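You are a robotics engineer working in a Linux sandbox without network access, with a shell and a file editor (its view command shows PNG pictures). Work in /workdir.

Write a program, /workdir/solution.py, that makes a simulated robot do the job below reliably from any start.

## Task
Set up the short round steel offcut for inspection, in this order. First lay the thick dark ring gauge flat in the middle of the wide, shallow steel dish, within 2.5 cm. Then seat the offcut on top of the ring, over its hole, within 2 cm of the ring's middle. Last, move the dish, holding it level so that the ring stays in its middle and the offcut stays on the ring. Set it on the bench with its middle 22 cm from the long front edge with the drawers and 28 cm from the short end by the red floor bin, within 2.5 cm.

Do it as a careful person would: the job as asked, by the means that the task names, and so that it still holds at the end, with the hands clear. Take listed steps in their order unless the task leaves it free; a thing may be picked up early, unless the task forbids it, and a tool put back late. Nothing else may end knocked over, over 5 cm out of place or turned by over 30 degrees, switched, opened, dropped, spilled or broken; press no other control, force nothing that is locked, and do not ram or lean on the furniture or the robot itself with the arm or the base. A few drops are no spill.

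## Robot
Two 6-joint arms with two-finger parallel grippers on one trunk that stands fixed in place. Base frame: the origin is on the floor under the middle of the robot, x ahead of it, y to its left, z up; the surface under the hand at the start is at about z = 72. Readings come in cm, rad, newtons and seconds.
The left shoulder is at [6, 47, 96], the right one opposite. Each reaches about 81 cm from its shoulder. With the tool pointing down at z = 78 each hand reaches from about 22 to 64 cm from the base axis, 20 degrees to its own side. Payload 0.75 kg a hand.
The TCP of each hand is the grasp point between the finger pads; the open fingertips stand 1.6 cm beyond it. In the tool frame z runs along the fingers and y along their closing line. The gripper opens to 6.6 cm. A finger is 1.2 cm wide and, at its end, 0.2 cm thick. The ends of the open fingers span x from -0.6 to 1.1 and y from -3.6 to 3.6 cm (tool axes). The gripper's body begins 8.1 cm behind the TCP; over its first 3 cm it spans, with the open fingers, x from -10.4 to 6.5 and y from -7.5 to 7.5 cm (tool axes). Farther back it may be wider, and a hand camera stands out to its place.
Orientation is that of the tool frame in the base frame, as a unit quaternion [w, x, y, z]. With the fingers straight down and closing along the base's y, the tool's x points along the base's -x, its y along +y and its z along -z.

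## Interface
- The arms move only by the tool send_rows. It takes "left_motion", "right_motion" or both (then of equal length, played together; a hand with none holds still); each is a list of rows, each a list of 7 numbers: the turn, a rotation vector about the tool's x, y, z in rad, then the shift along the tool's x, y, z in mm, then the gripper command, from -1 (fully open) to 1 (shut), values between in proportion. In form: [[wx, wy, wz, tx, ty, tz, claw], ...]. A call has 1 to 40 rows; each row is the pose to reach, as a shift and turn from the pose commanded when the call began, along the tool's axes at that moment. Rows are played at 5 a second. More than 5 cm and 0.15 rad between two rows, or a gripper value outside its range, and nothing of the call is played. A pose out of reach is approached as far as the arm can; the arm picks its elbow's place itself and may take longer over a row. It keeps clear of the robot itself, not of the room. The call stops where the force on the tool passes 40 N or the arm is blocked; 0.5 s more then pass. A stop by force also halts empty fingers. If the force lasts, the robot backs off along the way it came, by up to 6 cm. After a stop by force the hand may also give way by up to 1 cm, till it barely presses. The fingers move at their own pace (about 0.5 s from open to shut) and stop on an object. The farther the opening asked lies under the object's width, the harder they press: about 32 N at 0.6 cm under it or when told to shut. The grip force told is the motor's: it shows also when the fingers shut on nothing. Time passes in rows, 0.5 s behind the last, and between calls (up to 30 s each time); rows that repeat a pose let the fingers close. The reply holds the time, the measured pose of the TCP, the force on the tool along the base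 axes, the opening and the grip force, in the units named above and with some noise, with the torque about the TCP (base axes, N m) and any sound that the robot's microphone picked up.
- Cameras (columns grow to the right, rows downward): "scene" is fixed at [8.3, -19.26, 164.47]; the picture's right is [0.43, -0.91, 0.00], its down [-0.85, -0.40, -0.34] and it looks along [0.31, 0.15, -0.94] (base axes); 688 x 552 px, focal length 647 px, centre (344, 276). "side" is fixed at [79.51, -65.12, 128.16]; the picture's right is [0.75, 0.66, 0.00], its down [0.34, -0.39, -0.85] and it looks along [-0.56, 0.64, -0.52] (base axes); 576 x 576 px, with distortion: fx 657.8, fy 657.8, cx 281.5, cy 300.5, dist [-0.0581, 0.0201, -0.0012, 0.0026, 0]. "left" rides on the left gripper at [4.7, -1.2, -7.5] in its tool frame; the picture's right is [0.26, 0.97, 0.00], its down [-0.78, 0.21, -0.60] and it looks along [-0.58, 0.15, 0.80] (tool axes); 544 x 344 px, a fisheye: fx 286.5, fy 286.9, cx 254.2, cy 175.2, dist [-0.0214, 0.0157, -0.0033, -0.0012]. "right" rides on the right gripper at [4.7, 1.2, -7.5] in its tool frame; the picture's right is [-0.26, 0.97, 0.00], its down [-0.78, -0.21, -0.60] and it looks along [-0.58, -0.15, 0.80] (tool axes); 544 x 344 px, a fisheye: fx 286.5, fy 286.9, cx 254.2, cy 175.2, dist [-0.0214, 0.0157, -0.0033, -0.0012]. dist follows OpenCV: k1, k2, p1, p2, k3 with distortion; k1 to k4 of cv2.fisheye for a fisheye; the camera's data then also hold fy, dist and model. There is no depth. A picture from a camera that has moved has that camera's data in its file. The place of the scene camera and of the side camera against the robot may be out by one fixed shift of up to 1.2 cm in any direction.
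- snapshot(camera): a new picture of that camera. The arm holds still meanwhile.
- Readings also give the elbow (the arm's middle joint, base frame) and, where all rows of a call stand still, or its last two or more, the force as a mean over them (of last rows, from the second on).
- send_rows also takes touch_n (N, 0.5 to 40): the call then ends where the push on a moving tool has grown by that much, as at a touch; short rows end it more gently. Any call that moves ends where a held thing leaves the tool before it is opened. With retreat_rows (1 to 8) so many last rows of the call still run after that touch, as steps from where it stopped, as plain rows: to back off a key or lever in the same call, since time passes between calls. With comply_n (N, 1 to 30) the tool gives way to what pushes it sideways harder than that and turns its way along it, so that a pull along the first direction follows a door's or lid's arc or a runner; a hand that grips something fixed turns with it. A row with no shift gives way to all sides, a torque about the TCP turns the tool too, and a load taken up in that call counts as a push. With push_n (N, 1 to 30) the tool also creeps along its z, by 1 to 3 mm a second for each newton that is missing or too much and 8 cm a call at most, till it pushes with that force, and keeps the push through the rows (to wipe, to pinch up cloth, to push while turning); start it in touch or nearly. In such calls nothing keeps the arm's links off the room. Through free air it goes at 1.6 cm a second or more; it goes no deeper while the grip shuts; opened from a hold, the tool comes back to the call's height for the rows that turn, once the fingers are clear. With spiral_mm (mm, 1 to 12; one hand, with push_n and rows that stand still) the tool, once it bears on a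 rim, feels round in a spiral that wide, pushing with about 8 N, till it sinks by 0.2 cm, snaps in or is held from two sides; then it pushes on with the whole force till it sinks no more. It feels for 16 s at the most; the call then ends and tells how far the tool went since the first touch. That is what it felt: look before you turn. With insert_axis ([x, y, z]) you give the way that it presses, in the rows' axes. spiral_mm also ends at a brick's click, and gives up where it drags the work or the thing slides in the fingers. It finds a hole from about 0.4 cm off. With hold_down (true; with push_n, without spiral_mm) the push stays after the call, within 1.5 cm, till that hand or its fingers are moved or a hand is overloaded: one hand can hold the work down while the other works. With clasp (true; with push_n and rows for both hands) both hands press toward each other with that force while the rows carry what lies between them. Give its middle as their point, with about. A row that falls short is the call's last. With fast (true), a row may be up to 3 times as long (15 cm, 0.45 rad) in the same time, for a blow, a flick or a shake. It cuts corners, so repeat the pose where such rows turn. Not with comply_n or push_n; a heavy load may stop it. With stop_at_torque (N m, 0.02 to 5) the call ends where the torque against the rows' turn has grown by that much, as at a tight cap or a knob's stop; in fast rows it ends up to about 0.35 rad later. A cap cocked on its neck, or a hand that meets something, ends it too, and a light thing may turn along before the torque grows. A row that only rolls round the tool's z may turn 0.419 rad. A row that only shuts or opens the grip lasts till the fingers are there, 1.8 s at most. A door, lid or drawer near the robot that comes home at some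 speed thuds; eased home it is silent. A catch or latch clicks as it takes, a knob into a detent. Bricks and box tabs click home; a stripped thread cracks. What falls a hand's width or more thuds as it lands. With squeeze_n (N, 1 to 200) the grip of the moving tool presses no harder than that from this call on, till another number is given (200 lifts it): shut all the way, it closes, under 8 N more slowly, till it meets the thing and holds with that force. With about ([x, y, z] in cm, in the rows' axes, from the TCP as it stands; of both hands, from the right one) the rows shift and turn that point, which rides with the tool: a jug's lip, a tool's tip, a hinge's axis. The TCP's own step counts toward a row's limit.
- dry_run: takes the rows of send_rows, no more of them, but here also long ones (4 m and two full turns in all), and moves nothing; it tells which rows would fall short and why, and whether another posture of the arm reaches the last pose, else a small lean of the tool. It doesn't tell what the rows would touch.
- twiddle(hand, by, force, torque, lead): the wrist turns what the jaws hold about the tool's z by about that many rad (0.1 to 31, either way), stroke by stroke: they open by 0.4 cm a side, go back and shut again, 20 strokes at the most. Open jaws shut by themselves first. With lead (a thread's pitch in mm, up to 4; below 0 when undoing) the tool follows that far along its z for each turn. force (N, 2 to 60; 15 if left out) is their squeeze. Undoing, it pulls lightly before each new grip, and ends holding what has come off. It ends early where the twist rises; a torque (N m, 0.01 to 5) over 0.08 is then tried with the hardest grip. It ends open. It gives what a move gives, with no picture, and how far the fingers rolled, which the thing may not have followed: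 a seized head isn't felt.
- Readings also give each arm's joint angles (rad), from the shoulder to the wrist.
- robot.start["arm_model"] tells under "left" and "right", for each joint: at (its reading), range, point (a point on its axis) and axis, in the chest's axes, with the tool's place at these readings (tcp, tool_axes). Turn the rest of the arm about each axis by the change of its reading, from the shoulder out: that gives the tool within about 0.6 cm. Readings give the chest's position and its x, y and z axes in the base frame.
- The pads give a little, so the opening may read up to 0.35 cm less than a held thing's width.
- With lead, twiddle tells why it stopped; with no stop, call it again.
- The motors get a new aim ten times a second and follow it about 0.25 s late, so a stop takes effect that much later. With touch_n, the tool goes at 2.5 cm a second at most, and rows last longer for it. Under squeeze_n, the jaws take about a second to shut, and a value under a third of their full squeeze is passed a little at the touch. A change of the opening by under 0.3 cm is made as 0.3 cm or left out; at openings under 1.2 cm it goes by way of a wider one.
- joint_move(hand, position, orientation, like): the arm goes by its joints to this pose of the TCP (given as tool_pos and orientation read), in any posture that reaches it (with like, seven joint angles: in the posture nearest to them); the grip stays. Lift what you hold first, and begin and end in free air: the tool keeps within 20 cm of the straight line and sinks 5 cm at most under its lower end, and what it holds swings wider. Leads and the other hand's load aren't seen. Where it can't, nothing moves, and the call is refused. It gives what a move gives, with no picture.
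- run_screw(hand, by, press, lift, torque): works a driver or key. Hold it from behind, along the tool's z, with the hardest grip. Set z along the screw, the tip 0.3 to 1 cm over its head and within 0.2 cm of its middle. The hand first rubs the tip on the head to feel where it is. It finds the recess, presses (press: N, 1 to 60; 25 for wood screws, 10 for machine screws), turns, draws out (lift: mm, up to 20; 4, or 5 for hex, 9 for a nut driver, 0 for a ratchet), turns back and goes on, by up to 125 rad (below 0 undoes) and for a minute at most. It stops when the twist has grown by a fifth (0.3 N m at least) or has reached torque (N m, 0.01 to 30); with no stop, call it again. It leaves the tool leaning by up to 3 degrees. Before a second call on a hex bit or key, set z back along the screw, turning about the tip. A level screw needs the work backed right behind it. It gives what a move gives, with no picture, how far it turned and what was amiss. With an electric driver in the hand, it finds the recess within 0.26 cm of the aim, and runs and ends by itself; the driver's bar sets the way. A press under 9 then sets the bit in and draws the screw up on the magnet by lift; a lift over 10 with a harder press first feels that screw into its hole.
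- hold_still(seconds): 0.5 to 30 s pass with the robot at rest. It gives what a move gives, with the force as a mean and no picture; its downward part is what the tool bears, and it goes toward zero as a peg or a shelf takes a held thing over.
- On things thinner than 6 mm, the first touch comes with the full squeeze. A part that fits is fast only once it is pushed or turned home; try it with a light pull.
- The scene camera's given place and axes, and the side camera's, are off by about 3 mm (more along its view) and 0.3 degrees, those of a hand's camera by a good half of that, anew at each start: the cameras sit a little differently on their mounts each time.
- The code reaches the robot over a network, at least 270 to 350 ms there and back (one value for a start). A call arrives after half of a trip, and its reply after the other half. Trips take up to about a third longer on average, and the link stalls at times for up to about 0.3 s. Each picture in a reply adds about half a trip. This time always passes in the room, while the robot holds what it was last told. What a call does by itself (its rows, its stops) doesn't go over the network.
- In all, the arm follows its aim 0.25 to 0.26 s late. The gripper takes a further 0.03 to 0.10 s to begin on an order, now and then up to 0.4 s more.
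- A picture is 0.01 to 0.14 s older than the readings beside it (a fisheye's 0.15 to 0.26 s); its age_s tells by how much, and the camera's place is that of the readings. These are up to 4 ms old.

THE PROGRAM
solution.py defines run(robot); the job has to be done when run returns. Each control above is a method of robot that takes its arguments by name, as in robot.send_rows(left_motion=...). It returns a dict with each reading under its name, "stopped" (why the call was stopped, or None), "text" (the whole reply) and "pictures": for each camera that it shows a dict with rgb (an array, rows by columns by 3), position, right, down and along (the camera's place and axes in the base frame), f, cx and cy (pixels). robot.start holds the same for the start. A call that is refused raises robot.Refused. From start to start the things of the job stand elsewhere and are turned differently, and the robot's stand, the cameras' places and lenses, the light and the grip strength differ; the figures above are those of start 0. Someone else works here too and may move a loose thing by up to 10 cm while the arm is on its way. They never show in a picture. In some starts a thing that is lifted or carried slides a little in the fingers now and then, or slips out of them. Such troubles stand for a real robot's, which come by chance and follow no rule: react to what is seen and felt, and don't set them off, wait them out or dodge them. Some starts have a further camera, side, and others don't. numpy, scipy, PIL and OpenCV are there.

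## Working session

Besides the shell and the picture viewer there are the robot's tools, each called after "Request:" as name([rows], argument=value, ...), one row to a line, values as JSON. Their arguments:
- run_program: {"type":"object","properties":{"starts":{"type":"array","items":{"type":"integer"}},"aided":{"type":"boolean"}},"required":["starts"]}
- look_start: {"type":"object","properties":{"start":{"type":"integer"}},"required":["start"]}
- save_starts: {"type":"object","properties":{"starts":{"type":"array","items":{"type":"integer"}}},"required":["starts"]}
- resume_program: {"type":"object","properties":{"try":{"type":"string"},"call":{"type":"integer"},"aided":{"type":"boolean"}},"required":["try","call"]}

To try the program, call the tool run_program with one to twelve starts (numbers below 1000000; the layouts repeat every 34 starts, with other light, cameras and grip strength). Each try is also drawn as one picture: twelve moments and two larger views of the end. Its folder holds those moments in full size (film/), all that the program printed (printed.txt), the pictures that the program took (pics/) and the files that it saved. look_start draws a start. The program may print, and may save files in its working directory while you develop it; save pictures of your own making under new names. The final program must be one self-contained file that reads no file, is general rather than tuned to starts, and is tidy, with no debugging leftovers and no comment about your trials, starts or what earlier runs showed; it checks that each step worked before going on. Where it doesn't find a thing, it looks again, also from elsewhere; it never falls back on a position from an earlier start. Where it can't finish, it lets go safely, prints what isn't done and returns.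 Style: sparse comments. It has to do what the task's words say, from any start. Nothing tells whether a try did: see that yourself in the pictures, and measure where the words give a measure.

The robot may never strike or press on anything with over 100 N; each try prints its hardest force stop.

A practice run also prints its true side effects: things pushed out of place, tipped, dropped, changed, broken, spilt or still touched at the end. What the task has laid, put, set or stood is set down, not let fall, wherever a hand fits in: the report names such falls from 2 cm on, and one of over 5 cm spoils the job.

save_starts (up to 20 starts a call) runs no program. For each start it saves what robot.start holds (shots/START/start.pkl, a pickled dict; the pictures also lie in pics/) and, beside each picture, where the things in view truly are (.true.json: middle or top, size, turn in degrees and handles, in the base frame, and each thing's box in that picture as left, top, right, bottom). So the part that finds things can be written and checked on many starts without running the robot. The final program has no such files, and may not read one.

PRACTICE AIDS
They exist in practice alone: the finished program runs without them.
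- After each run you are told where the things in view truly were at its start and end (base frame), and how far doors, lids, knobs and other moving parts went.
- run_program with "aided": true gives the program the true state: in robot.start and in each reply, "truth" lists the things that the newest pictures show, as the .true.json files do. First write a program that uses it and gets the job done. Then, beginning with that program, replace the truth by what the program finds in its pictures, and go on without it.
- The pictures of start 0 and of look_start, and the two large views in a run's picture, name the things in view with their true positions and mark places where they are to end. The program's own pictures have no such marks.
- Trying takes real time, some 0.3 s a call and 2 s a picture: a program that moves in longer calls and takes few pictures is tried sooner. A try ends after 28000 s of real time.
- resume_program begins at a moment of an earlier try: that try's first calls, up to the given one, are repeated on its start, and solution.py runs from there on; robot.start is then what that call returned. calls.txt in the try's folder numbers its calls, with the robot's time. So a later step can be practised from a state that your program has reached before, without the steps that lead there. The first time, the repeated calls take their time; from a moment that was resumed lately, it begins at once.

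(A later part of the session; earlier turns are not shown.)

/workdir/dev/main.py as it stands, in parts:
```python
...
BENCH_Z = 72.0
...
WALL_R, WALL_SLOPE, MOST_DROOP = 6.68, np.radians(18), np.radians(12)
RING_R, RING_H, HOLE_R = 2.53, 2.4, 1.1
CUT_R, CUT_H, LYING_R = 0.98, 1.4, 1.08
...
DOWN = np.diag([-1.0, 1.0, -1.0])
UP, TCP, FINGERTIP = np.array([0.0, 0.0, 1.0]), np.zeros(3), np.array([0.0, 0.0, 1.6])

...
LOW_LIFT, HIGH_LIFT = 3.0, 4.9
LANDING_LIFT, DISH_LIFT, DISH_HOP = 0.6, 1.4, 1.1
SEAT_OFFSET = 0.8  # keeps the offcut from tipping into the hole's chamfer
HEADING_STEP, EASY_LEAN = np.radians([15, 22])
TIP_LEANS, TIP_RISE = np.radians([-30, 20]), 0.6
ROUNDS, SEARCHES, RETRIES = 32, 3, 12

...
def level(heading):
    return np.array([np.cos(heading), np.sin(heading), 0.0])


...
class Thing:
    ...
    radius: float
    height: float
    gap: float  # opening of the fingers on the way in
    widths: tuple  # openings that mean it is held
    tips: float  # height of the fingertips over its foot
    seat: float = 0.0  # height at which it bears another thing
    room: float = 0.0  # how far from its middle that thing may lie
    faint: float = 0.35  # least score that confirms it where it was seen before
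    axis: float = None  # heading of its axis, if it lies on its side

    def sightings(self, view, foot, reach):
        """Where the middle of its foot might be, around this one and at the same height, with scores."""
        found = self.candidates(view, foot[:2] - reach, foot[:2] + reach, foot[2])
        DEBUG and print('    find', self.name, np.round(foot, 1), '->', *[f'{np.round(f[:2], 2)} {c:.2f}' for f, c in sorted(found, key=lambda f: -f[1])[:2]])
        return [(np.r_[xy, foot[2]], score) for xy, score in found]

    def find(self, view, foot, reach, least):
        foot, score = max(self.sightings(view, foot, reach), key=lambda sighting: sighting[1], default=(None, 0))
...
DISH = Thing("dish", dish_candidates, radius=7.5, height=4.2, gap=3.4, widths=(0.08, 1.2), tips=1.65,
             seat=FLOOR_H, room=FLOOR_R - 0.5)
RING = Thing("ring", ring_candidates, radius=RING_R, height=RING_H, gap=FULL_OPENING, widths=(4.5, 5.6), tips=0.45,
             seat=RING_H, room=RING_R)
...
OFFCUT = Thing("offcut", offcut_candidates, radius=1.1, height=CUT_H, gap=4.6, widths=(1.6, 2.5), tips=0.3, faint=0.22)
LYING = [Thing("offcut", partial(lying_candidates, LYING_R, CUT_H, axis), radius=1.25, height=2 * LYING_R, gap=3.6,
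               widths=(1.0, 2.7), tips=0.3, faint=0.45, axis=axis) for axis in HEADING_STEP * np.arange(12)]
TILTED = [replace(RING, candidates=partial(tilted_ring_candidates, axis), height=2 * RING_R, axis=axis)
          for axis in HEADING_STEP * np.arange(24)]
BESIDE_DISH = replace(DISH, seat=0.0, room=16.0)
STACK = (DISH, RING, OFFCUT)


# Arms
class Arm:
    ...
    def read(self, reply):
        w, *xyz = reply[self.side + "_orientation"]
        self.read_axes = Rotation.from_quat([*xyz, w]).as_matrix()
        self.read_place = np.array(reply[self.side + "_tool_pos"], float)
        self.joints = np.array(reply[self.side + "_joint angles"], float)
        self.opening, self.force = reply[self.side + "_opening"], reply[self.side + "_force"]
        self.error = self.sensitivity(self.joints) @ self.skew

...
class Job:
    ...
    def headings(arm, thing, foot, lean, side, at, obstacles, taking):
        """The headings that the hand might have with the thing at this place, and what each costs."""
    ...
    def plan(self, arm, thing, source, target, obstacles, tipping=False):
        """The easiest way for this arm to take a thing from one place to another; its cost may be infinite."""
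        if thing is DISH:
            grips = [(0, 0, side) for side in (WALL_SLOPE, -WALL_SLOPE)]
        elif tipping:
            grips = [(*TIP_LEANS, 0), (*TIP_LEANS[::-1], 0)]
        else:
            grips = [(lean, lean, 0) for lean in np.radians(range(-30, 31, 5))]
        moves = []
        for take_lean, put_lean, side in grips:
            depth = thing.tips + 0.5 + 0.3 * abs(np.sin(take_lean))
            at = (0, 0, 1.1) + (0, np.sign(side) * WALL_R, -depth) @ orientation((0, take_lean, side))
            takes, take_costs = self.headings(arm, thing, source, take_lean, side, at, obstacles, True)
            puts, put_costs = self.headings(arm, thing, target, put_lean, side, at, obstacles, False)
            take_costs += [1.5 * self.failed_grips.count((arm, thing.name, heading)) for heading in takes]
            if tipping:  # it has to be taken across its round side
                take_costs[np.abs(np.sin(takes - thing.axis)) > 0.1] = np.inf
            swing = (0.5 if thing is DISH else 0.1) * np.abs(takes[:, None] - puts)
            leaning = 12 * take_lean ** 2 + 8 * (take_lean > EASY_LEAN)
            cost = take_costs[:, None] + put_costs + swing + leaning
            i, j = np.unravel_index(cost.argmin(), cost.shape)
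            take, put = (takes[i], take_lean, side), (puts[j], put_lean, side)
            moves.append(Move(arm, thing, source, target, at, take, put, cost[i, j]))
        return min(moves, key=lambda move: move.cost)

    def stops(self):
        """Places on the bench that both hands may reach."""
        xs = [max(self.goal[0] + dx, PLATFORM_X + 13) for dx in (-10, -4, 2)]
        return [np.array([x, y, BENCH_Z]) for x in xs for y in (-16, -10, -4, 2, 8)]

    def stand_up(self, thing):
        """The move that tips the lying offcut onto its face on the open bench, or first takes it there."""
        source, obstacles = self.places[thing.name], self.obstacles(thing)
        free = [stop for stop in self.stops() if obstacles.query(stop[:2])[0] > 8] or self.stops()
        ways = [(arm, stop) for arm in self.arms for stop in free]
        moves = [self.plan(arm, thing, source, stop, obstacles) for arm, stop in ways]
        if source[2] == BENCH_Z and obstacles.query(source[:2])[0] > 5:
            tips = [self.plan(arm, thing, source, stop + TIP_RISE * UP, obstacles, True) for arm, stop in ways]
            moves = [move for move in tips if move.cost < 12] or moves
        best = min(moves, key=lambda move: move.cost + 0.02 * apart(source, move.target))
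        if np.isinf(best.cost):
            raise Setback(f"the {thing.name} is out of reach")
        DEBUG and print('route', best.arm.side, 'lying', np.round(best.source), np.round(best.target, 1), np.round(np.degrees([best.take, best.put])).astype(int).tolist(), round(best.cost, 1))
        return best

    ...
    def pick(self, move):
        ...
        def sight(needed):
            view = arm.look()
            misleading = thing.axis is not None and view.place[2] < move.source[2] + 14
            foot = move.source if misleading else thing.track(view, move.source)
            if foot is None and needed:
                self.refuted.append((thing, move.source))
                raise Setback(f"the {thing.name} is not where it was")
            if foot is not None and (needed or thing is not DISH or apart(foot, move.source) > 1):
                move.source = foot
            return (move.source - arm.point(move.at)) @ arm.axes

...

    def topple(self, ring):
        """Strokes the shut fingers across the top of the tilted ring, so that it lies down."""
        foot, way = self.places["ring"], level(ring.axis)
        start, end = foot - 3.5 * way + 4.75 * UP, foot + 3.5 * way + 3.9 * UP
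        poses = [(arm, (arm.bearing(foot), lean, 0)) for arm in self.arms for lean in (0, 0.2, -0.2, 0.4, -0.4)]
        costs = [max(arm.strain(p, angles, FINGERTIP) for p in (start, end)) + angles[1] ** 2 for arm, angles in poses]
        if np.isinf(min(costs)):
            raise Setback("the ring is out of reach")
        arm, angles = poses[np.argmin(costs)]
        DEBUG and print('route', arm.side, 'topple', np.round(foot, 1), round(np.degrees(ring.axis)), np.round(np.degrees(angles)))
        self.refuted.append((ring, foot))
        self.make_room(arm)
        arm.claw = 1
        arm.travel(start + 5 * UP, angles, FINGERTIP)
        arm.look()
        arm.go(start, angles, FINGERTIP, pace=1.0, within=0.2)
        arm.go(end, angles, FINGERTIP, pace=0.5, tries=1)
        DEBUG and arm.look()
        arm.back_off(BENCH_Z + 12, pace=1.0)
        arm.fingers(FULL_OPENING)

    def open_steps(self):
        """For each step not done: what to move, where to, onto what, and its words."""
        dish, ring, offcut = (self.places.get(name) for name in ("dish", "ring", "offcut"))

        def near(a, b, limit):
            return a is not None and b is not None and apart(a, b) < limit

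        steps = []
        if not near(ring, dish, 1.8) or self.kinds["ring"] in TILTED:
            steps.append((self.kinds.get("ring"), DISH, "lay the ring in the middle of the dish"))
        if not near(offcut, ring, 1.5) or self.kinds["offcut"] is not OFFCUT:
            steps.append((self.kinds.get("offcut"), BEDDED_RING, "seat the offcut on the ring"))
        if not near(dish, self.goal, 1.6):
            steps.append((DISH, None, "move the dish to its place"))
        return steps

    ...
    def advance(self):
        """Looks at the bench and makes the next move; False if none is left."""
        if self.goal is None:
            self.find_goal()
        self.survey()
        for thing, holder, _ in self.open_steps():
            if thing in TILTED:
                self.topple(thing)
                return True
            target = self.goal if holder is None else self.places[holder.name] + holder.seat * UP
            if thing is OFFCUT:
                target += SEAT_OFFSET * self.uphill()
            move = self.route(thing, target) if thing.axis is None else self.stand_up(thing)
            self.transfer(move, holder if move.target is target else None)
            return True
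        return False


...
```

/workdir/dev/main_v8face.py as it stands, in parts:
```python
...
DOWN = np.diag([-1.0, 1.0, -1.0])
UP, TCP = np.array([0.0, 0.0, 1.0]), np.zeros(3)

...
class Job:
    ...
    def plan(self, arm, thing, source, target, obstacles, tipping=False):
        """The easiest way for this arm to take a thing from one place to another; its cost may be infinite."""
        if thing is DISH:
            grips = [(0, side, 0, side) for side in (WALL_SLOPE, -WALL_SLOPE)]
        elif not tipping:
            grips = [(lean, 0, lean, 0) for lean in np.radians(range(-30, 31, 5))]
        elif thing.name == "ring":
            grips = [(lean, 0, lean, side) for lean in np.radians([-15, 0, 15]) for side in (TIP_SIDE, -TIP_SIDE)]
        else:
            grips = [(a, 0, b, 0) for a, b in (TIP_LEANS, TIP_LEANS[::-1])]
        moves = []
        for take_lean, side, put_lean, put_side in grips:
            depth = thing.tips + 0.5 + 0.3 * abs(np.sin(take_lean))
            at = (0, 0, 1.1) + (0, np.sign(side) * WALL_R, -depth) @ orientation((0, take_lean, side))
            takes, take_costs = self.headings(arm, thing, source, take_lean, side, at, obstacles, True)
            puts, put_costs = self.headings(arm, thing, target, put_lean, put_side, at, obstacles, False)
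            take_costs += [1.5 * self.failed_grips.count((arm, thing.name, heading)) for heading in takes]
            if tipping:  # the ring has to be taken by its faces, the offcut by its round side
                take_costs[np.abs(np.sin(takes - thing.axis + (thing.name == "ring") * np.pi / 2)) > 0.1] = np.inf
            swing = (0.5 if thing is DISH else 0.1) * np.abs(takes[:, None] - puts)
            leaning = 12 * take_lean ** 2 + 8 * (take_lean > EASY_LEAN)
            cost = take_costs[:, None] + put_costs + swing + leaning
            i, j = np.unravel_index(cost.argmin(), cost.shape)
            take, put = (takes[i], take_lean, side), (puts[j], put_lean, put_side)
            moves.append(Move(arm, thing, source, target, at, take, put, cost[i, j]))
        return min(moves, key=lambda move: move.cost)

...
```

Request:
run_program(starts=[41,46,50,56,82,80], aided=true)

```text
start 41: the program ran to its end; ended at 271 s after 110 calls; force stops 0; side effects: none; picture: runs/033_start41/film.png
truly, at the start (base frame, cm): thread ring gauge middle [37.7, -13.9, 73.2], turned -179.0 degrees; steel parts dish middle [29.8, -31.5, 74.1], turned 163.0 degrees; steel offcut middle [30.2, -16.8, 72.7], turned -12.0 degrees; bolt middle [49.0, -9.8, 72.9], turned 180.0 degrees; bronze drive nut middle [65.0, -2.0, 74.0], turned -160.0 degrees; outfeed switch middle [61.6, -34.0, 79.7], turned to 0.0 degrees (shut 0.0, open 60.0); green start button middle [61.6, -41.0, 79.1], slid to -0.0 (shut 0.0, open 0.4); infeed switch middle [61.6, -27.0, 79.7], turned to 0.0 degrees (shut 0.0, open 60.0); bronze drive nut middle [66.0, 7.0, 74.0], turned -140.0 degrees; bronze drive nut middle [66.0, -10.0, 74.0], turned 180.0 degrees; black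 stop button middle [61.6, -47.5, 79.1], slid to -0.0 (shut 0.0, open 0.4); blue reset button middle [61.6, -54.0, 79.1], slid to -0.0 (shut 0.0, open 0.4)
truly, at the end (base frame, cm): thread ring gauge middle [31.2, -17.3, 74.5], turned -137.0 degrees; steel parts dish middle [29.8, -31.5, 74.1], turned 163.0 degrees; steel offcut middle [29.4, -15.9, 72.7], turned -10.0 degrees; steel bench top top [49.0, -60.0, 72.0], turned -180.0 degrees; red emergency stop middle [63.0, -61.3, 80.9], slid to 0.0 (shut 0.0, open 0.6); black stop button middle [61.6, -47.5, 79.1], slid to -0.0 (shut 0.0, open 0.4); green start button middle [61.6, -41.0, 79.1], slid to -0.0 (shut 0.0, open 0.4); outfeed switch middle [61.6, -34.0, 79.7], turned to 0.0 degrees (shut 0.0, open 60.0); grey jog pusher button middle [71.5, -47.5, 79.1], slid to -0.0 (shut 0.0, open 0.4); gauge jaw middle [73.0, -76.0, 76.1], slid to 0.0 (shut 0.0, open 10.0); white jog dies button middle [71.5, -41.0, 79.1], slid to -0.0 (shut 0.0, open 0.4)
truly, parts that move: outfeed switch turns from 0 (shut) to 60 (open) degrees: 0 at the start, 0 to 0 on the way, 0 at the end; green start button slides from 0 (shut) to 4 (open) mm: -0 at the start, -0 to -0 on the way, -0 at the end; infeed switch turns from 0 (shut) to 60 (open) degrees: 0 at the start, 0 to 0 on the way, 0 at the end; black stop button slides from 0 (shut) to 4 (open) mm: -0 at the start, -0 to -0 on the way, -0 at the end; blue reset button slides from 0 (shut) to 4 (open) mm: -0 at the start, -0 to -0 on the way, -0 at the end; red emergency stop slides from 0 (shut) to 6 (open) mm: 0 at the start, 0 to 0 on the way, 0 at the end; yellow zero button slides from 0 (shut) to 4 (open) mm: -0 at the start, -0 to -0 on the way, -0 at the end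; grey jog pusher button slides from 0 (shut) to 4 (open) mm: -0 at the start, -0 to -0 on the way, -0 at the end
drop 7.2 moving -> dist 10.8 z 74.5 tilt 90
moved [31.2, -17.3, 74.5] 90 dist 14.3
Setback: the offcut can't be found.
Setback: the offcut can't be found.
Not done: lay.
RESULT ring 14.3 offcut 2.3 tilt 0 goal 43.9 most dish tilt 0

start 46: the program ran to its end; ended at 373 s after 160 calls; force stops 0; side effects: thread ring gauge was let fall 5 cm into its place; picture: runs/033_start46/film.png
truly, at the start (base frame, cm): thread ring gauge middle [35.2, -30.2, 73.2], turned -90.0 degrees; steel parts dish middle [42.8, -44.7, 74.1], turned -61.0 degrees; steel offcut middle [40.2, -24.7, 72.7], turned 23.0 degrees; steel bench top top [49.0, -65.0, 72.0], turned -180.0 degrees; bolt middle [49.0, -22.2, 72.9], turned 180.0 degrees; outfeed switch middle [61.6, -39.0, 79.7], turned to 0.0 degrees (shut 0.0, open 60.0); infeed switch middle [61.6, -32.0, 79.7], turned to 0.0 degrees (shut 0.0, open 60.0); green start button middle [61.6, -46.0, 79.1], slid to -0.0 (shut 0.0, open 0.4); black stop button middle [61.6, -52.5, 79.1], slid to -0.0 (shut 0.0, open 0.4); bronze drive nut middle [65.0, -7.0, 74.0], turned -160.0 degrees; blue reset button middle [61.6, -59.0, 79.1], slid to -0.0 (shut 0.0, open 0.4); bronze drive nut middle [66.0, 2.0, 74.0], turned -140.0 degrees; bronze drive nut middle [66.0, -15.0, 74.0], turned 180.0 degrees
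truly, at the end (base frame, cm): thread ring gauge middle [44.7, -45.0, 73.2], turned 35.0 degrees; steel parts dish middle [44.5, -54.9, 74.1], turned -75.0 degrees; steel offcut middle [40.2, -24.7, 72.7], turned 23.0 degrees; steel bench top top [49.0, -65.0, 72.0], turned -180.0 degrees; blue reset button middle [61.6, -59.0, 79.1], slid to -0.0 (shut 0.0, open 0.4); red emergency stop middle [63.0, -66.3, 80.9], slid to 0.0 (shut 0.0, open 0.6); black stop button middle [61.6, -52.5, 79.1], slid to -0.0 (shut 0.0, open 0.4); green start button middle [61.6, -46.0, 79.1], slid to -0.0 (shut 0.0, open 0.4); outfeed switch middle [61.6, -39.0, 79.7], turned to 0.0 degrees (shut 0.0, open 60.0); yellow zero button middle [71.5, -59.0, 79.1], slid to -0.0 (shut 0.0, open 0.4); white jog dies button middle [71.5, -46.0, 79.1], slid to -0.0 (shut 0.0, open 0.4); infeed switch middle [61.6, -32.0, 79.7], turned to 0.0 degrees (shut 0.0, open 60.0)
truly, parts that move: outfeed switch turns from 0 (shut) to 60 (open) degrees: 0 at the start, 0 to 0 on the way, 0 at the end; infeed switch turns from 0 (shut) to 60 (open) degrees: 0 at the start, 0 to 0 on the way, 0 at the end; green start button slides from 0 (shut) to 4 (open) mm: -0 at the start, -0 to -0 on the way, -0 at the end; black stop button slides from 0 (shut) to 4 (open) mm: -0 at the start, -0 to -0 on the way, -0 at the end; blue reset button slides from 0 (shut) to 4 (open) mm: -0 at the start, -0 to -0 on the way, -0 at the end; red emergency stop slides from 0 (shut) to 6 (open) mm: 0 at the start, 0 to 0 on the way, 0 at the end; yellow zero button slides from 0 (shut) to 4 (open) mm: -0 at the start, -0 to -0 on the way, -0 at the end; grey jog pusher button slides from 0 (shut) to 4 (open) mm: -0 at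 the start, -0 to -0 on the way, -0 at the end
drop 7.4 moving -> dist 14.7 z 73.2 tilt 180
drop 7.7  -> dist 17.5 z 73.2 tilt 180
drop 5.7 moving -> dist 3.1 z 75.9 tilt 90
moved [46.6, -55.3, 75.9] 90 dist 2.2
moved [44.4, -52.3, 74.6] 180 dist 2.2
drop 7.3 moving -> dist 9.9 z 73.2 tilt 180
drop 8.5 moving -> dist 10.7 z 73.2 tilt 180
drop 8.1 moving -> dist 9.9 z 73.2 tilt 180
moved [44.7, -45.0, 73.2] 180 dist 9.9
Done.
RESULT ring 9.9 offcut 20.8 tilt 0 goal 62.5 most dish tilt 0

start 50: the program ran to its end; ended at 337 s after 130 calls; force stops 0; side effects: ring gauge doesn't lie flat; picture: runs/033_start50/film.png
truly, at the start (base frame, cm): thread ring gauge middle [24.5, -12.4, 73.2], turned -177.0 degrees; steel parts dish middle [40.0, -38.2, 74.1], turned -36.0 degrees; steel offcut middle [29.3, -5.1, 72.7], turned 84.0 degrees; steel bench top top [54.0, -65.0, 72.0], turned 180.0 degrees; outfeed switch middle [66.6, -39.0, 79.7], turned to 0.0 degrees (shut 0.0, open 60.0); green start button middle [66.6, -46.0, 79.1], slid to -0.0 (shut 0.0, open 0.4); infeed switch middle [66.6, -32.0, 79.7], turned to 0.0 degrees (shut 0.0, open 60.0); black stop button middle [66.6, -52.5, 79.1], slid to -0.0 (shut 0.0, open 0.4); bolt middle [46.9, -7.0, 72.9], turned 180.0 degrees; blue reset button middle [66.6, -59.0, 79.1], slid to -0.0 (shut 0.0, open 0.4); work lamp switch middle [76.5, -39.0, 79.7], turned to 60.0 degrees (shut 0.0, open 60.0); red emergency stop middle [68.0, -66.3, 80.9], slid to 0.0 (shut 0.0, open 0.6); white jog dies button middle [76.5, -46.0, 79.1], slid to -0.0 (shut 0.0, open 0.4); coolant pump switch middle [76.5, -32.0, 79.7], turned to 60.0 degrees (shut 0.0, open 60.0); grey jog pusher button middle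 [76.5, -52.5, 79.1], slid to -0.0 (shut 0.0, open 0.4)
truly, at the end (base frame, cm): thread ring gauge middle [28.8, -20.8, 74.5], turned -141.0 degrees; steel parts dish middle [40.0, -38.2, 74.1], turned -36.0 degrees; steel offcut middle [29.3, -5.1, 72.7], turned 84.0 degrees; steel bench top top [54.0, -65.0, 72.0], turned 180.0 degrees; red emergency stop middle [68.0, -66.3, 80.9], slid to 0.0 (shut 0.0, open 0.6); black stop button middle [66.6, -52.5, 79.1], slid to -0.0 (shut 0.0, open 0.4); green start button middle [66.6, -46.0, 79.1], slid to -0.0 (shut 0.0, open 0.4); outfeed switch middle [66.6, -39.0, 79.7], turned to 0.0 degrees (shut 0.0, open 60.0)
truly, parts that move: outfeed switch turns from 0 (shut) to 60 (open) degrees: 0 at the start, 0 to 0 on the way, 0 at the end; green start button slides from 0 (shut) to 4 (open) mm: -0 at the start, -0 to -0 on the way, -0 at the end; infeed switch turns from 0 (shut) to 60 (open) degrees: 0 at the start, 0 to 0 on the way, 0 at the end; black stop button slides from 0 (shut) to 4 (open) mm: -0 at the start, -0 to -0 on the way, -0 at the end; blue reset button slides from 0 (shut) to 4 (open) mm: -0 at the start, -0 to -0 on the way, -0 at the end; work lamp switch turns from 0 (shut) to 60 (open) degrees: 60 at the start, 60 to 60 on the way, 60 at the end; red emergency stop slides from 0 (shut) to 6 (open) mm: 0 at the start, 0 to 0 on the way, 0 at the end; white jog dies button slides from 0 (shut) to 4 (open) mm: -0 at the start, -0 to -0 on the way, -0 at the end
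Setback: the ring is not where it was.
drop 8.4  -> dist 11.2 z 74.5 tilt 90
moved [31.3, -25.1, 74.5] 90 dist 15.7
moved [28.9, -20.9, 74.5] 90 dist 20.6
Setback: the ring can't be found.
Setback: the ring can't be found.
Not done: lay.
RESULT ring 20.7 offcut 15.7 tilt 0 goal 45.2 most dish tilt 0

start 56: the program ran to its end; ended at 662 s after 248 calls; force stops 0; side effects: none; picture: runs/033_start56/film.png
truly, at the start (base frame, cm): thread ring gauge middle [55.1, -18.8, 73.2], turned 109.0 degrees; steel parts dish middle [44.6, -33.8, 74.1], turned -104.0 degrees; steel offcut middle [45.8, -18.8, 72.7], turned 133.0 degrees; bolt middle [59.0, -8.2, 72.9], turned 180.0 degrees; infeed switch middle [71.6, -27.0, 79.7], turned to 0.0 degrees (shut 0.0, open 60.0); left bench drawer middle [42.5, -10.0, 60.3], slid to 0.0 (shut 0.0, open 38.0); outfeed switch middle [71.6, -34.0, 79.7], turned to 0.0 degrees (shut 0.0, open 60.0); green start button middle [71.6, -41.0, 79.1], slid to -0.0 (shut 0.0, open 0.4); black stop button middle [71.6, -47.5, 79.1], slid to -0.0 (shut 0.0, open 0.4)
truly, at the end (base frame, cm): thread ring gauge middle [29.1, -39.0, 74.5], turned -88.0 degrees; steel parts dish middle [44.6, -33.8, 74.1], turned -104.0 degrees; steel offcut middle [45.8, -18.8, 72.7], turned 133.0 degrees; steel bench top top [59.0, -60.0, 72.0], turned -180.0 degrees; red emergency stop middle [73.0, -61.3, 80.9], slid to 0.0 (shut 0.0, open 0.6); black stop button middle [71.6, -47.5, 79.1], slid to -0.0 (shut 0.0, open 0.4); green start button middle [71.6, -41.0, 79.1], slid to -0.0 (shut 0.0, open 0.4)
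truly, parts that move: infeed switch turns from 0 (shut) to 60 (open) degrees: 0 at the start, 0 to 0 on the way, 0 at the end; left bench drawer slides from 0 (shut) to 380 (open) mm: 0 at the start, 0 to 0 on the way, 0 at the end; outfeed switch turns from 0 (shut) to 60 (open) degrees: 0 at the start, 0 to 0 on the way, 0 at the end; green start button slides from 0 (shut) to 4 (open) mm: -0 at the start, -0 to -0 on the way, -0 at the end; black stop button slides from 0 (shut) to 4 (open) mm: -0 at the start, -0 to -0 on the way, -0 at the end; red emergency stop slides from 0 (shut) to 6 (open) mm: 0 at the start, 0 to 0 on the way, 0 at the end; blue reset button slides from 0 (shut) to 4 (open) mm: -0 at the start, -0 to -0 on the way, -0 at the end; coolant pump switch turns from 0 (shut) to 60 (open) degrees: 60 at the start, 60 to 60 on the way, 60 at the end
drop 7.0 moving -> dist 13.7 z 73.2 tilt 180
drop 5.7 moving -> dist 2.7 z 75.9 tilt 90
moved [44.9, -35.4, 74.6] 0 dist 1.6
drop 6.6  -> dist 4.5 z 75.9 tilt 38
moved [45.3, -30.5, 74.6] 0 dist 3.4
drop 6.3  -> dist 4.0 z 75.9 tilt 90
moved [47.1, -32.4, 75.9] 90 dist 2.9
moved [46.8, -36.2, 74.6] 0 dist 3.3
moved [46.8, -36.2, 74.6] 0 dist 3.3
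moved [46.8, -36.2, 74.6] 0 dist 3.3
drop 5.8  -> dist 3.4 z 74.6 tilt 0
drop 5.8 moving -> dist 11.2 z 74.5 tilt 90
moved [29.1, -39.0, 74.5] 90 dist 16.3
moved [29.1, -39.0, 74.5] 90 dist 16.3
Done.
RESULT ring 16.3 offcut 26.2 tilt 0 goal 45.8 most dish tilt 0

start 82: the program ran to its end; ended at 610 s after 255 calls; force stops 0; side effects: ring gauge doesn't lie flat; thread ring gauge was let fall 4 cm into its place; picture: runs/033_start82/film.png
truly, at the start (base frame, cm): thread ring gauge middle [28.9, -9.6, 73.2], turned -55.0 degrees; steel parts dish middle [33.5, -35.0, 74.1], turned 86.0 degrees; steel offcut middle [23.4, 0.0, 72.7], turned 105.0 degrees; bolt middle [45.0, -2.0, 72.9], turned 180.0 degrees; left bench drawer middle [37.5, -10.0, 60.3], slid to 0.0 (shut 0.0, open 38.0); outfeed switch middle [66.6, -34.0, 79.7], turned to 0.0 degrees (shut 0.0, open 60.0); infeed switch middle [66.6, -27.0, 79.7], turned to 0.0 degrees (shut 0.0, open 60.0); green start button middle [66.6, -41.0, 79.1], slid to -0.0 (shut 0.0, open 0.4); black stop button middle [66.6, -47.5, 79.1], slid to -0.0 (shut 0.0, open 0.4); blue reset button middle [66.6, -54.0, 79.1], slid to -0.0 (shut 0.0, open 0.4)
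truly, at the end (base frame, cm): thread ring gauge middle [37.1, -19.0, 74.5], turned 166.0 degrees; steel parts dish middle [33.8, -35.2, 74.1], turned 79.0 degrees; steel offcut middle [23.4, 0.0, 72.7], turned 105.0 degrees; steel bench top top [54.0, -60.0, 72.0], turned 180.0 degrees; red emergency stop middle [68.0, -61.3, 80.9], slid to 0.0 (shut 0.0, open 0.6); black stop button middle [66.6, -47.5, 79.1], slid to -0.0 (shut 0.0, open 0.4)
truly, parts that move: left bench drawer slides from 0 (shut) to 380 (open) mm: 0 at the start, 0 to 0 on the way, 0 at the end; outfeed switch turns from 0 (shut) to 60 (open) degrees: 0 at the start, 0 to 0 on the way, 0 at the end; infeed switch turns from 0 (shut) to 60 (open) degrees: 0 at the start, 0 to 0 on the way, 0 at the end; green start button slides from 0 (shut) to 4 (open) mm: -0 at the start, -0 to -0 on the way, -0 at the end; black stop button slides from 0 (shut) to 4 (open) mm: -0 at the start, -0 to -0 on the way, -0 at the end; blue reset button slides from 0 (shut) to 4 (open) mm: -0 at the start, -0 to -0 on the way, -0 at the end; yellow zero button slides from 0 (shut) to 4 (open) mm: -0 at the start, -0 to -0 on the way, -0 at the end; work lamp switch turns from 0 (shut) to 60 (open) degrees: 60 at the start, 60 to 60 on the way, 60 at the end
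Setback: the ring is not where it was.
drop 8.2 moving -> dist 9.4 z 73.2 tilt 0
drop 7.3  -> dist 14.2 z 73.2 tilt 180
drop 8.2  -> dist 15.2 z 73.2 tilt 0
drop 6.0 moving -> dist 15.9 z 73.2 tilt 180
drop 6.8  -> dist 3.3 z 75.9 tilt 90
moved [38.6, -34.1, 75.9] 80 dist 4.4
moved [34.2, -33.9, 74.6] 180 dist 1.4
drop 7.3 moving -> dist 11.6 z 74.5 tilt 90
moved [37.1, -19.0, 74.5] 90 dist 16.5
Setback: the ring can't be found.
Setback: the ring can't be found.
Not done: lay.
RESULT ring 16.5 offcut 23.4 tilt 0 goal 47.7 most dish tilt 11

start 80: the program ran to its end; ended at 302 s after 118 calls; force stops 0; side effects: ring gauge doesn't lie flat; picture: runs/033_start80/film.png
truly, at the start (base frame, cm): thread ring gauge middle [35.2, -30.2, 73.2], turned -90.0 degrees; steel parts dish middle [42.8, -44.7, 74.1], turned -61.0 degrees; steel offcut middle [40.2, -24.7, 72.7], turned 23.0 degrees; steel bench top top [49.0, -65.0, 72.0], turned 180.0 degrees; outfeed switch middle [61.6, -39.0, 79.7], turned to 0.0 degrees (shut 0.0, open 60.0); green start button middle [61.6, -46.0, 79.1], slid to -0.0 (shut 0.0, open 0.4); infeed switch middle [61.6, -32.0, 79.7], turned to 0.0 degrees (shut 0.0, open 60.0); black stop button middle [61.6, -52.5, 79.1], slid to -0.0 (shut 0.0, open 0.4); bolt middle [49.0, -22.2, 72.9], turned 180.0 degrees; blue reset button middle [61.6, -59.0, 79.1], slid to -0.0 (shut 0.0, open 0.4); work lamp switch middle [71.5, -39.0, 79.7], turned to 60.0 degrees (shut 0.0, open 60.0); white jog dies button middle [71.5, -46.0, 79.1], slid to -0.0 (shut 0.0, open 0.4); red emergency stop middle [63.0, -66.3, 80.9], slid to 0.0 (shut 0.0, open 0.6); coolant pump switch middle [71.5, -32.0, 79.7], turned to 60.0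 degrees (shut 0.0, open 60.0); grey jog pusher button middle [71.5, -52.5, 79.1], slid to -0.0 (shut 0.0, open 0.4); yellow zero button middle [71.5, -59.0, 79.1], slid to -0.0 (shut 0.0, open 0.4)
truly, at the end (base frame, cm): thread ring gauge middle [32.3, -29.1, 74.5], turned -158.0 degrees; steel parts dish middle [42.8, -44.8, 74.1], turned -61.0 degrees; steel offcut middle [40.2, -24.7, 72.7], turned 23.0 degrees; steel bench top top [49.0, -65.0, 72.0], turned 180.0 degrees; blue reset button middle [61.6, -59.0, 79.1], slid to -0.0 (shut 0.0, open 0.4); red emergency stop middle [63.0, -66.3, 80.9], slid to 0.0 (shut 0.0, open 0.6); black stop button middle [61.6, -52.5, 79.1], slid to -0.0 (shut 0.0, open 0.4); green start button middle [61.6, -46.0, 79.1], slid to -0.0 (shut 0.0, open 0.4); outfeed switch middle [61.6, -39.0, 79.7], turned to 0.0 degrees (shut 0.0, open 60.0); yellow zero button middle [71.5, -59.0, 79.1], slid to -0.0 (shut 0.0, open 0.4); infeed switch middle [61.6, -32.0, 79.7], turned to 0.0 degrees (shut 0.0, open 60.0); white jog dies button middle [71.5, -46.0, 79.1], slid to -0.0 (shut 0.0, open 0.4); work lamp switch middle [71.5, -39.0, 79.7], turned to 60.0 degrees (shut 0.0, open 60.0)
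truly, parts that move: outfeed switch turns from 0 (shut) to 60 (open) degrees: 0 at the start, 0 to 0 on the way, 0 at the end; green start button slides from 0 (shut) to 4 (open) mm: -0 at the start, -0 to -0 on the way, -0 at the end; infeed switch turns from 0 (shut) to 60 (open) degrees: 0 at the start, 0 to 0 on the way, 0 at the end; black stop button slides from 0 (shut) to 4 (open) mm: -0 at the start, -0 to -0 on the way, -0 at the end; blue reset button slides from 0 (shut) to 4 (open) mm: -0 at the start, -0 to -0 on the way, -0 at the end; work lamp switch turns from 0 (shut) to 60 (open) degrees: 60 at the start, 60 to 60 on the way, 60 at the end; white jog dies button slides from 0 (shut) to 4 (open) mm: -0 at the start, -0 to -0 on the way, -0 at the end; red emergency stop slides from 0 (shut) to 6 (open) mm: 0 at the start, 0 to 0 on the way, 0 at the end
drop 7.8  -> dist 9.6 z 74.5 tilt 90
moved [33.5, -34.3, 74.5] 90 dist 14.0
moved [32.4, -29.1, 74.5] 90 dist 18.8
Setback: the ring can't be found.
Setback: the ring can't be found.
Not done: lay.
RESULT ring 18.9 offcut 9.0 tilt 0 goal 52.2 most dish tilt 0
```

```bash
cd /workdir/dev; cp main.py main_v8stroke.py; python3 - <<'E'
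s=open('main.py').read()
def between(t,x,y): i=t.index(x); return t[i:t.index(y,i)]
def rep(x,y):
    global s
    assert s.count(x)==1,(x,s.count(x)); s=s.replace(x,y)
rep(between(s,'    def topple(','    def open_steps'),'')
rep('''            if thing in TILTED:
                self.topple(thing)
                return True
''','')
rep("UP, TCP, FINGERTIP = np.array([0.0, 0.0, 1.0]), np.zeros(3), np.array([0.0, 0.0, 1.6])","UP, TCP = np.array([0.0, 0.0, 1.0]), np.zeros(3)")
rep("TIP_LEANS, TIP_RISE = np.radians([-30, 20]), 0.6\n","")
rep("LANDING_LIFT, DISH_LIFT, DISH_HOP = 0.6, 1.4, 1.1","LANDING_LIFT, TIPPED_LIFT, DISH_LIFT, DISH_HOP = 0.6, 0.6, 1.4, 1.1")
rep('''    axis: float = None  # heading of its axis, if it lies on its side
''','''    axis: float = None  # heading of its axis, if it is not upright
    tippings: tuple = ()  # ways to right it, in degrees: the fingers' lean before and after, and their side lean after
''')
rep(between(s,'LYING = [','BESIDE_DISH'),'''LYING = [Thing("offcut", partial(lying_candidates, LYING_R, CUT_H, axis), radius=1.25, height=2 * LYING_R, gap=3.6,
               widths=(1.0, 2.7), tips=0.3, faint=0.45, axis=axis, tippings=((-30, 20, 0), (20, -30, 0)))
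         for axis in HEADING_STEP * np.arange(12)]
TILTED = [replace(RING, candidates=partial(tilted_ring_candidates, axis), radius=2.8, height=2 * RING_R, tips=1.7,
                  axis=axis, tippings=((-25, 15, 0), (-5, 35, 0), (15, -25, 0)))
          for axis in HEADING_STEP * np.arange(24)]
BY_FACES = dict(gap=4.4, widths=(2.0, 2.9), tips=3.0, tippings=[(a, a, b) for a in (-15, 0, 15) for b in (38, -38)])
''')
rep("room=16.0)","room=19.0)")
rep(between(s,'        if thing is DISH:\n            grips','            depth ='),'''        if thing is DISH:
            grips = [(0, 0, side, side) for side in (WALL_SLOPE, -WALL_SLOPE)]
        elif tipping:
            grips = np.radians([(before, after, 0, side) for before, after, side in thing.tippings])
        else:
            grips = [(lean, lean, 0, 0) for lean in np.radians(range(-30, 31, 5))]
        moves = []
        for take_lean, put_lean, side, put_side in grips:
''')
rep("self.headings(arm, thing, target, put_lean, side, at","self.headings(arm, thing, target, put_lean, put_side, at")
rep("(puts[j], put_lean, side)","(puts[j], put_lean, put_side)")
rep(between(s,'            if tipping:  # it has','            swing ='),'''            if tipping:
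                askew = takes - thing.axis - (put_side != 0) * np.pi / 2
                face_down = (thing.name == "ring") * np.cos(askew) * (put_lean - take_lean) < 0
                take_costs[face_down | (np.abs(np.sin(askew)) > 0.1)] = np.inf
''')
rep(between(s,'    def stand_up(','        best = min(moves, key=lambda move: move.cost + 0.02'),'''    def stand_up(self, thing):
        """The move that tips a thing onto its face on the open bench, or first takes it there."""
        source, obstacles = self.places[thing.name], self.obstacles(thing)
        outward = source - self.places["dish"]
        if thing in TILTED and abs(level(thing.axis) @ outward) < 0.82 * np.hypot(*outward[:2]):
            thing = replace(thing, **BY_FACES)  # the dish's wall may be in the way beside it
        free = [stop for stop in self.stops() if obstacles.query(stop[:2])[0] > 8] or self.stops()
        ways = [(arm, stop) for arm in self.arms for stop in free]
        moves = [self.plan(arm, thing, source, stop + TIPPED_LIFT * UP, obstacles, True) for arm, stop in ways]
        cramped = source[2] > BENCH_Z or obstacles.query(source[:2])[0] < 5 or min(move.cost for move in moves) > 12
        if thing in LYING and cramped:
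            moves = [self.plan(arm, thing, source, stop, obstacles) for arm, stop in ways]
''')
rep('''            misleading = thing.axis is not None and view.place[2] < move.source[2] + 14
''','''            close = view.place[2] < move.source[2] + 14
            misleading = thing.axis is not None and (close or thing.name == "ring")
''')
open('main.py','w').write(s)
E
sed -n '/def plan/,/def route/p' main.py; cat main.py tail.py exp_f.py > ../solution.py; python3 -c "import main"
```

```text
    def plan(self, arm, thing, source, target, obstacles, tipping=False):
        """The easiest way for this arm to take a thing from one place to another; its cost may be infinite."""
        if thing is DISH:
            grips = [(0, 0, side, side) for side in (WALL_SLOPE, -WALL_SLOPE)]
        elif tipping:
            grips = np.radians([(before, after, 0, side) for before, after, side in thing.tippings])
        else:
            grips = [(lean, lean, 0, 0) for lean in np.radians(range(-30, 31, 5))]
        moves = []
        for take_lean, put_lean, side, put_side in grips:
            depth = thing.tips + 0.5 + 0.3 * abs(np.sin(take_lean))
            at = (0, 0, 1.1) + (0, np.sign(side) * WALL_R, -depth) @ orientation((0, take_lean, side))
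            takes, take_costs = self.headings(arm, thing, source, take_lean, side, at, obstacles, True)
            puts, put_costs = self.headings(arm, thing, target, put_lean, put_side, at, obstacles, False)
            take_costs += [1.5 * self.failed_grips.count((arm, thing.name, heading)) for heading in takes]
            if tipping:
                askew = takes - thing.axis - (put_side != 0) * np.pi / 2
                face_down = (thing.name == "ring") * np.cos(askew) * (put_lean - take_lean) < 0
                take_costs[face_down | (np.abs(np.sin(askew)) > 0.1)] = np.inf
            swing = (0.5 if thing is DISH else 0.1) * np.abs(takes[:, None] - puts)
            leaning = 12 * take_lean ** 2 + 8 * (take_lean > EASY_LEAN)
            cost = take_costs[:, None] + put_costs + swing + leaning
            i, j = np.unravel_index(cost.argmin(), cost.shape)
            take, put = (takes[i], take_lean, side), (puts[j], put_lean, put_side)
            moves.append(Move(arm, thing, source, target, at, take, put, cost[i, j]))
        return min(moves, key=lambda move: move.cost)

    def stops(self):
        """Places on the bench that both hands may reach."""
        xs = [max(self.goal[0] + dx, PLATFORM_X + 13) for dx in (-10, -4, 2)]
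        return [np.array([x, y, BENCH_Z]) for x in xs for y in (-16, -10, -4, 2, 8)]

    def stand_up(self, thing):
        """The move that tips a thing onto its face on the open bench, or first takes it there."""
        source, obstacles = self.places[thing.name], self.obstacles(thing)
        outward = source - self.places["dish"]
        if thing in TILTED and abs(level(thing.axis) @ outward) < 0.82 * np.hypot(*outward[:2]):
            thing = replace(thing, **BY_FACES)  # the dish's wall may be in the way beside it
        free = [stop for stop in self.stops() if obstacles.query(stop[:2])[0] > 8] or self.stops()
        ways = [(arm, stop) for arm in self.arms for stop in free]
        moves = [self.plan(arm, thing, source, stop + TIPPED_LIFT * UP, obstacles, True) for arm, stop in ways]
        cramped = source[2] > BENCH_Z or obstacles.query(source[:2])[0] < 5 or min(move.cost for move in moves) > 12
        if thing in LYING and cramped:
            moves = [self.plan(arm, thing, source, stop, obstacles) for arm, stop in ways]
        best = min(moves, key=lambda move: move.cost + 0.02 * apart(source, move.target))
        if np.isinf(best.cost):
            raise Setback(f"the {thing.name} is out of reach")
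        DEBUG and print('route', best.arm.side, 'lying', np.round(best.source), np.round(best.target, 1), np.round(np.degrees([best.take, best.put])).astype(int).tolist(), round(best.cost, 1))
        return best

    def route(self, thing, target):
```

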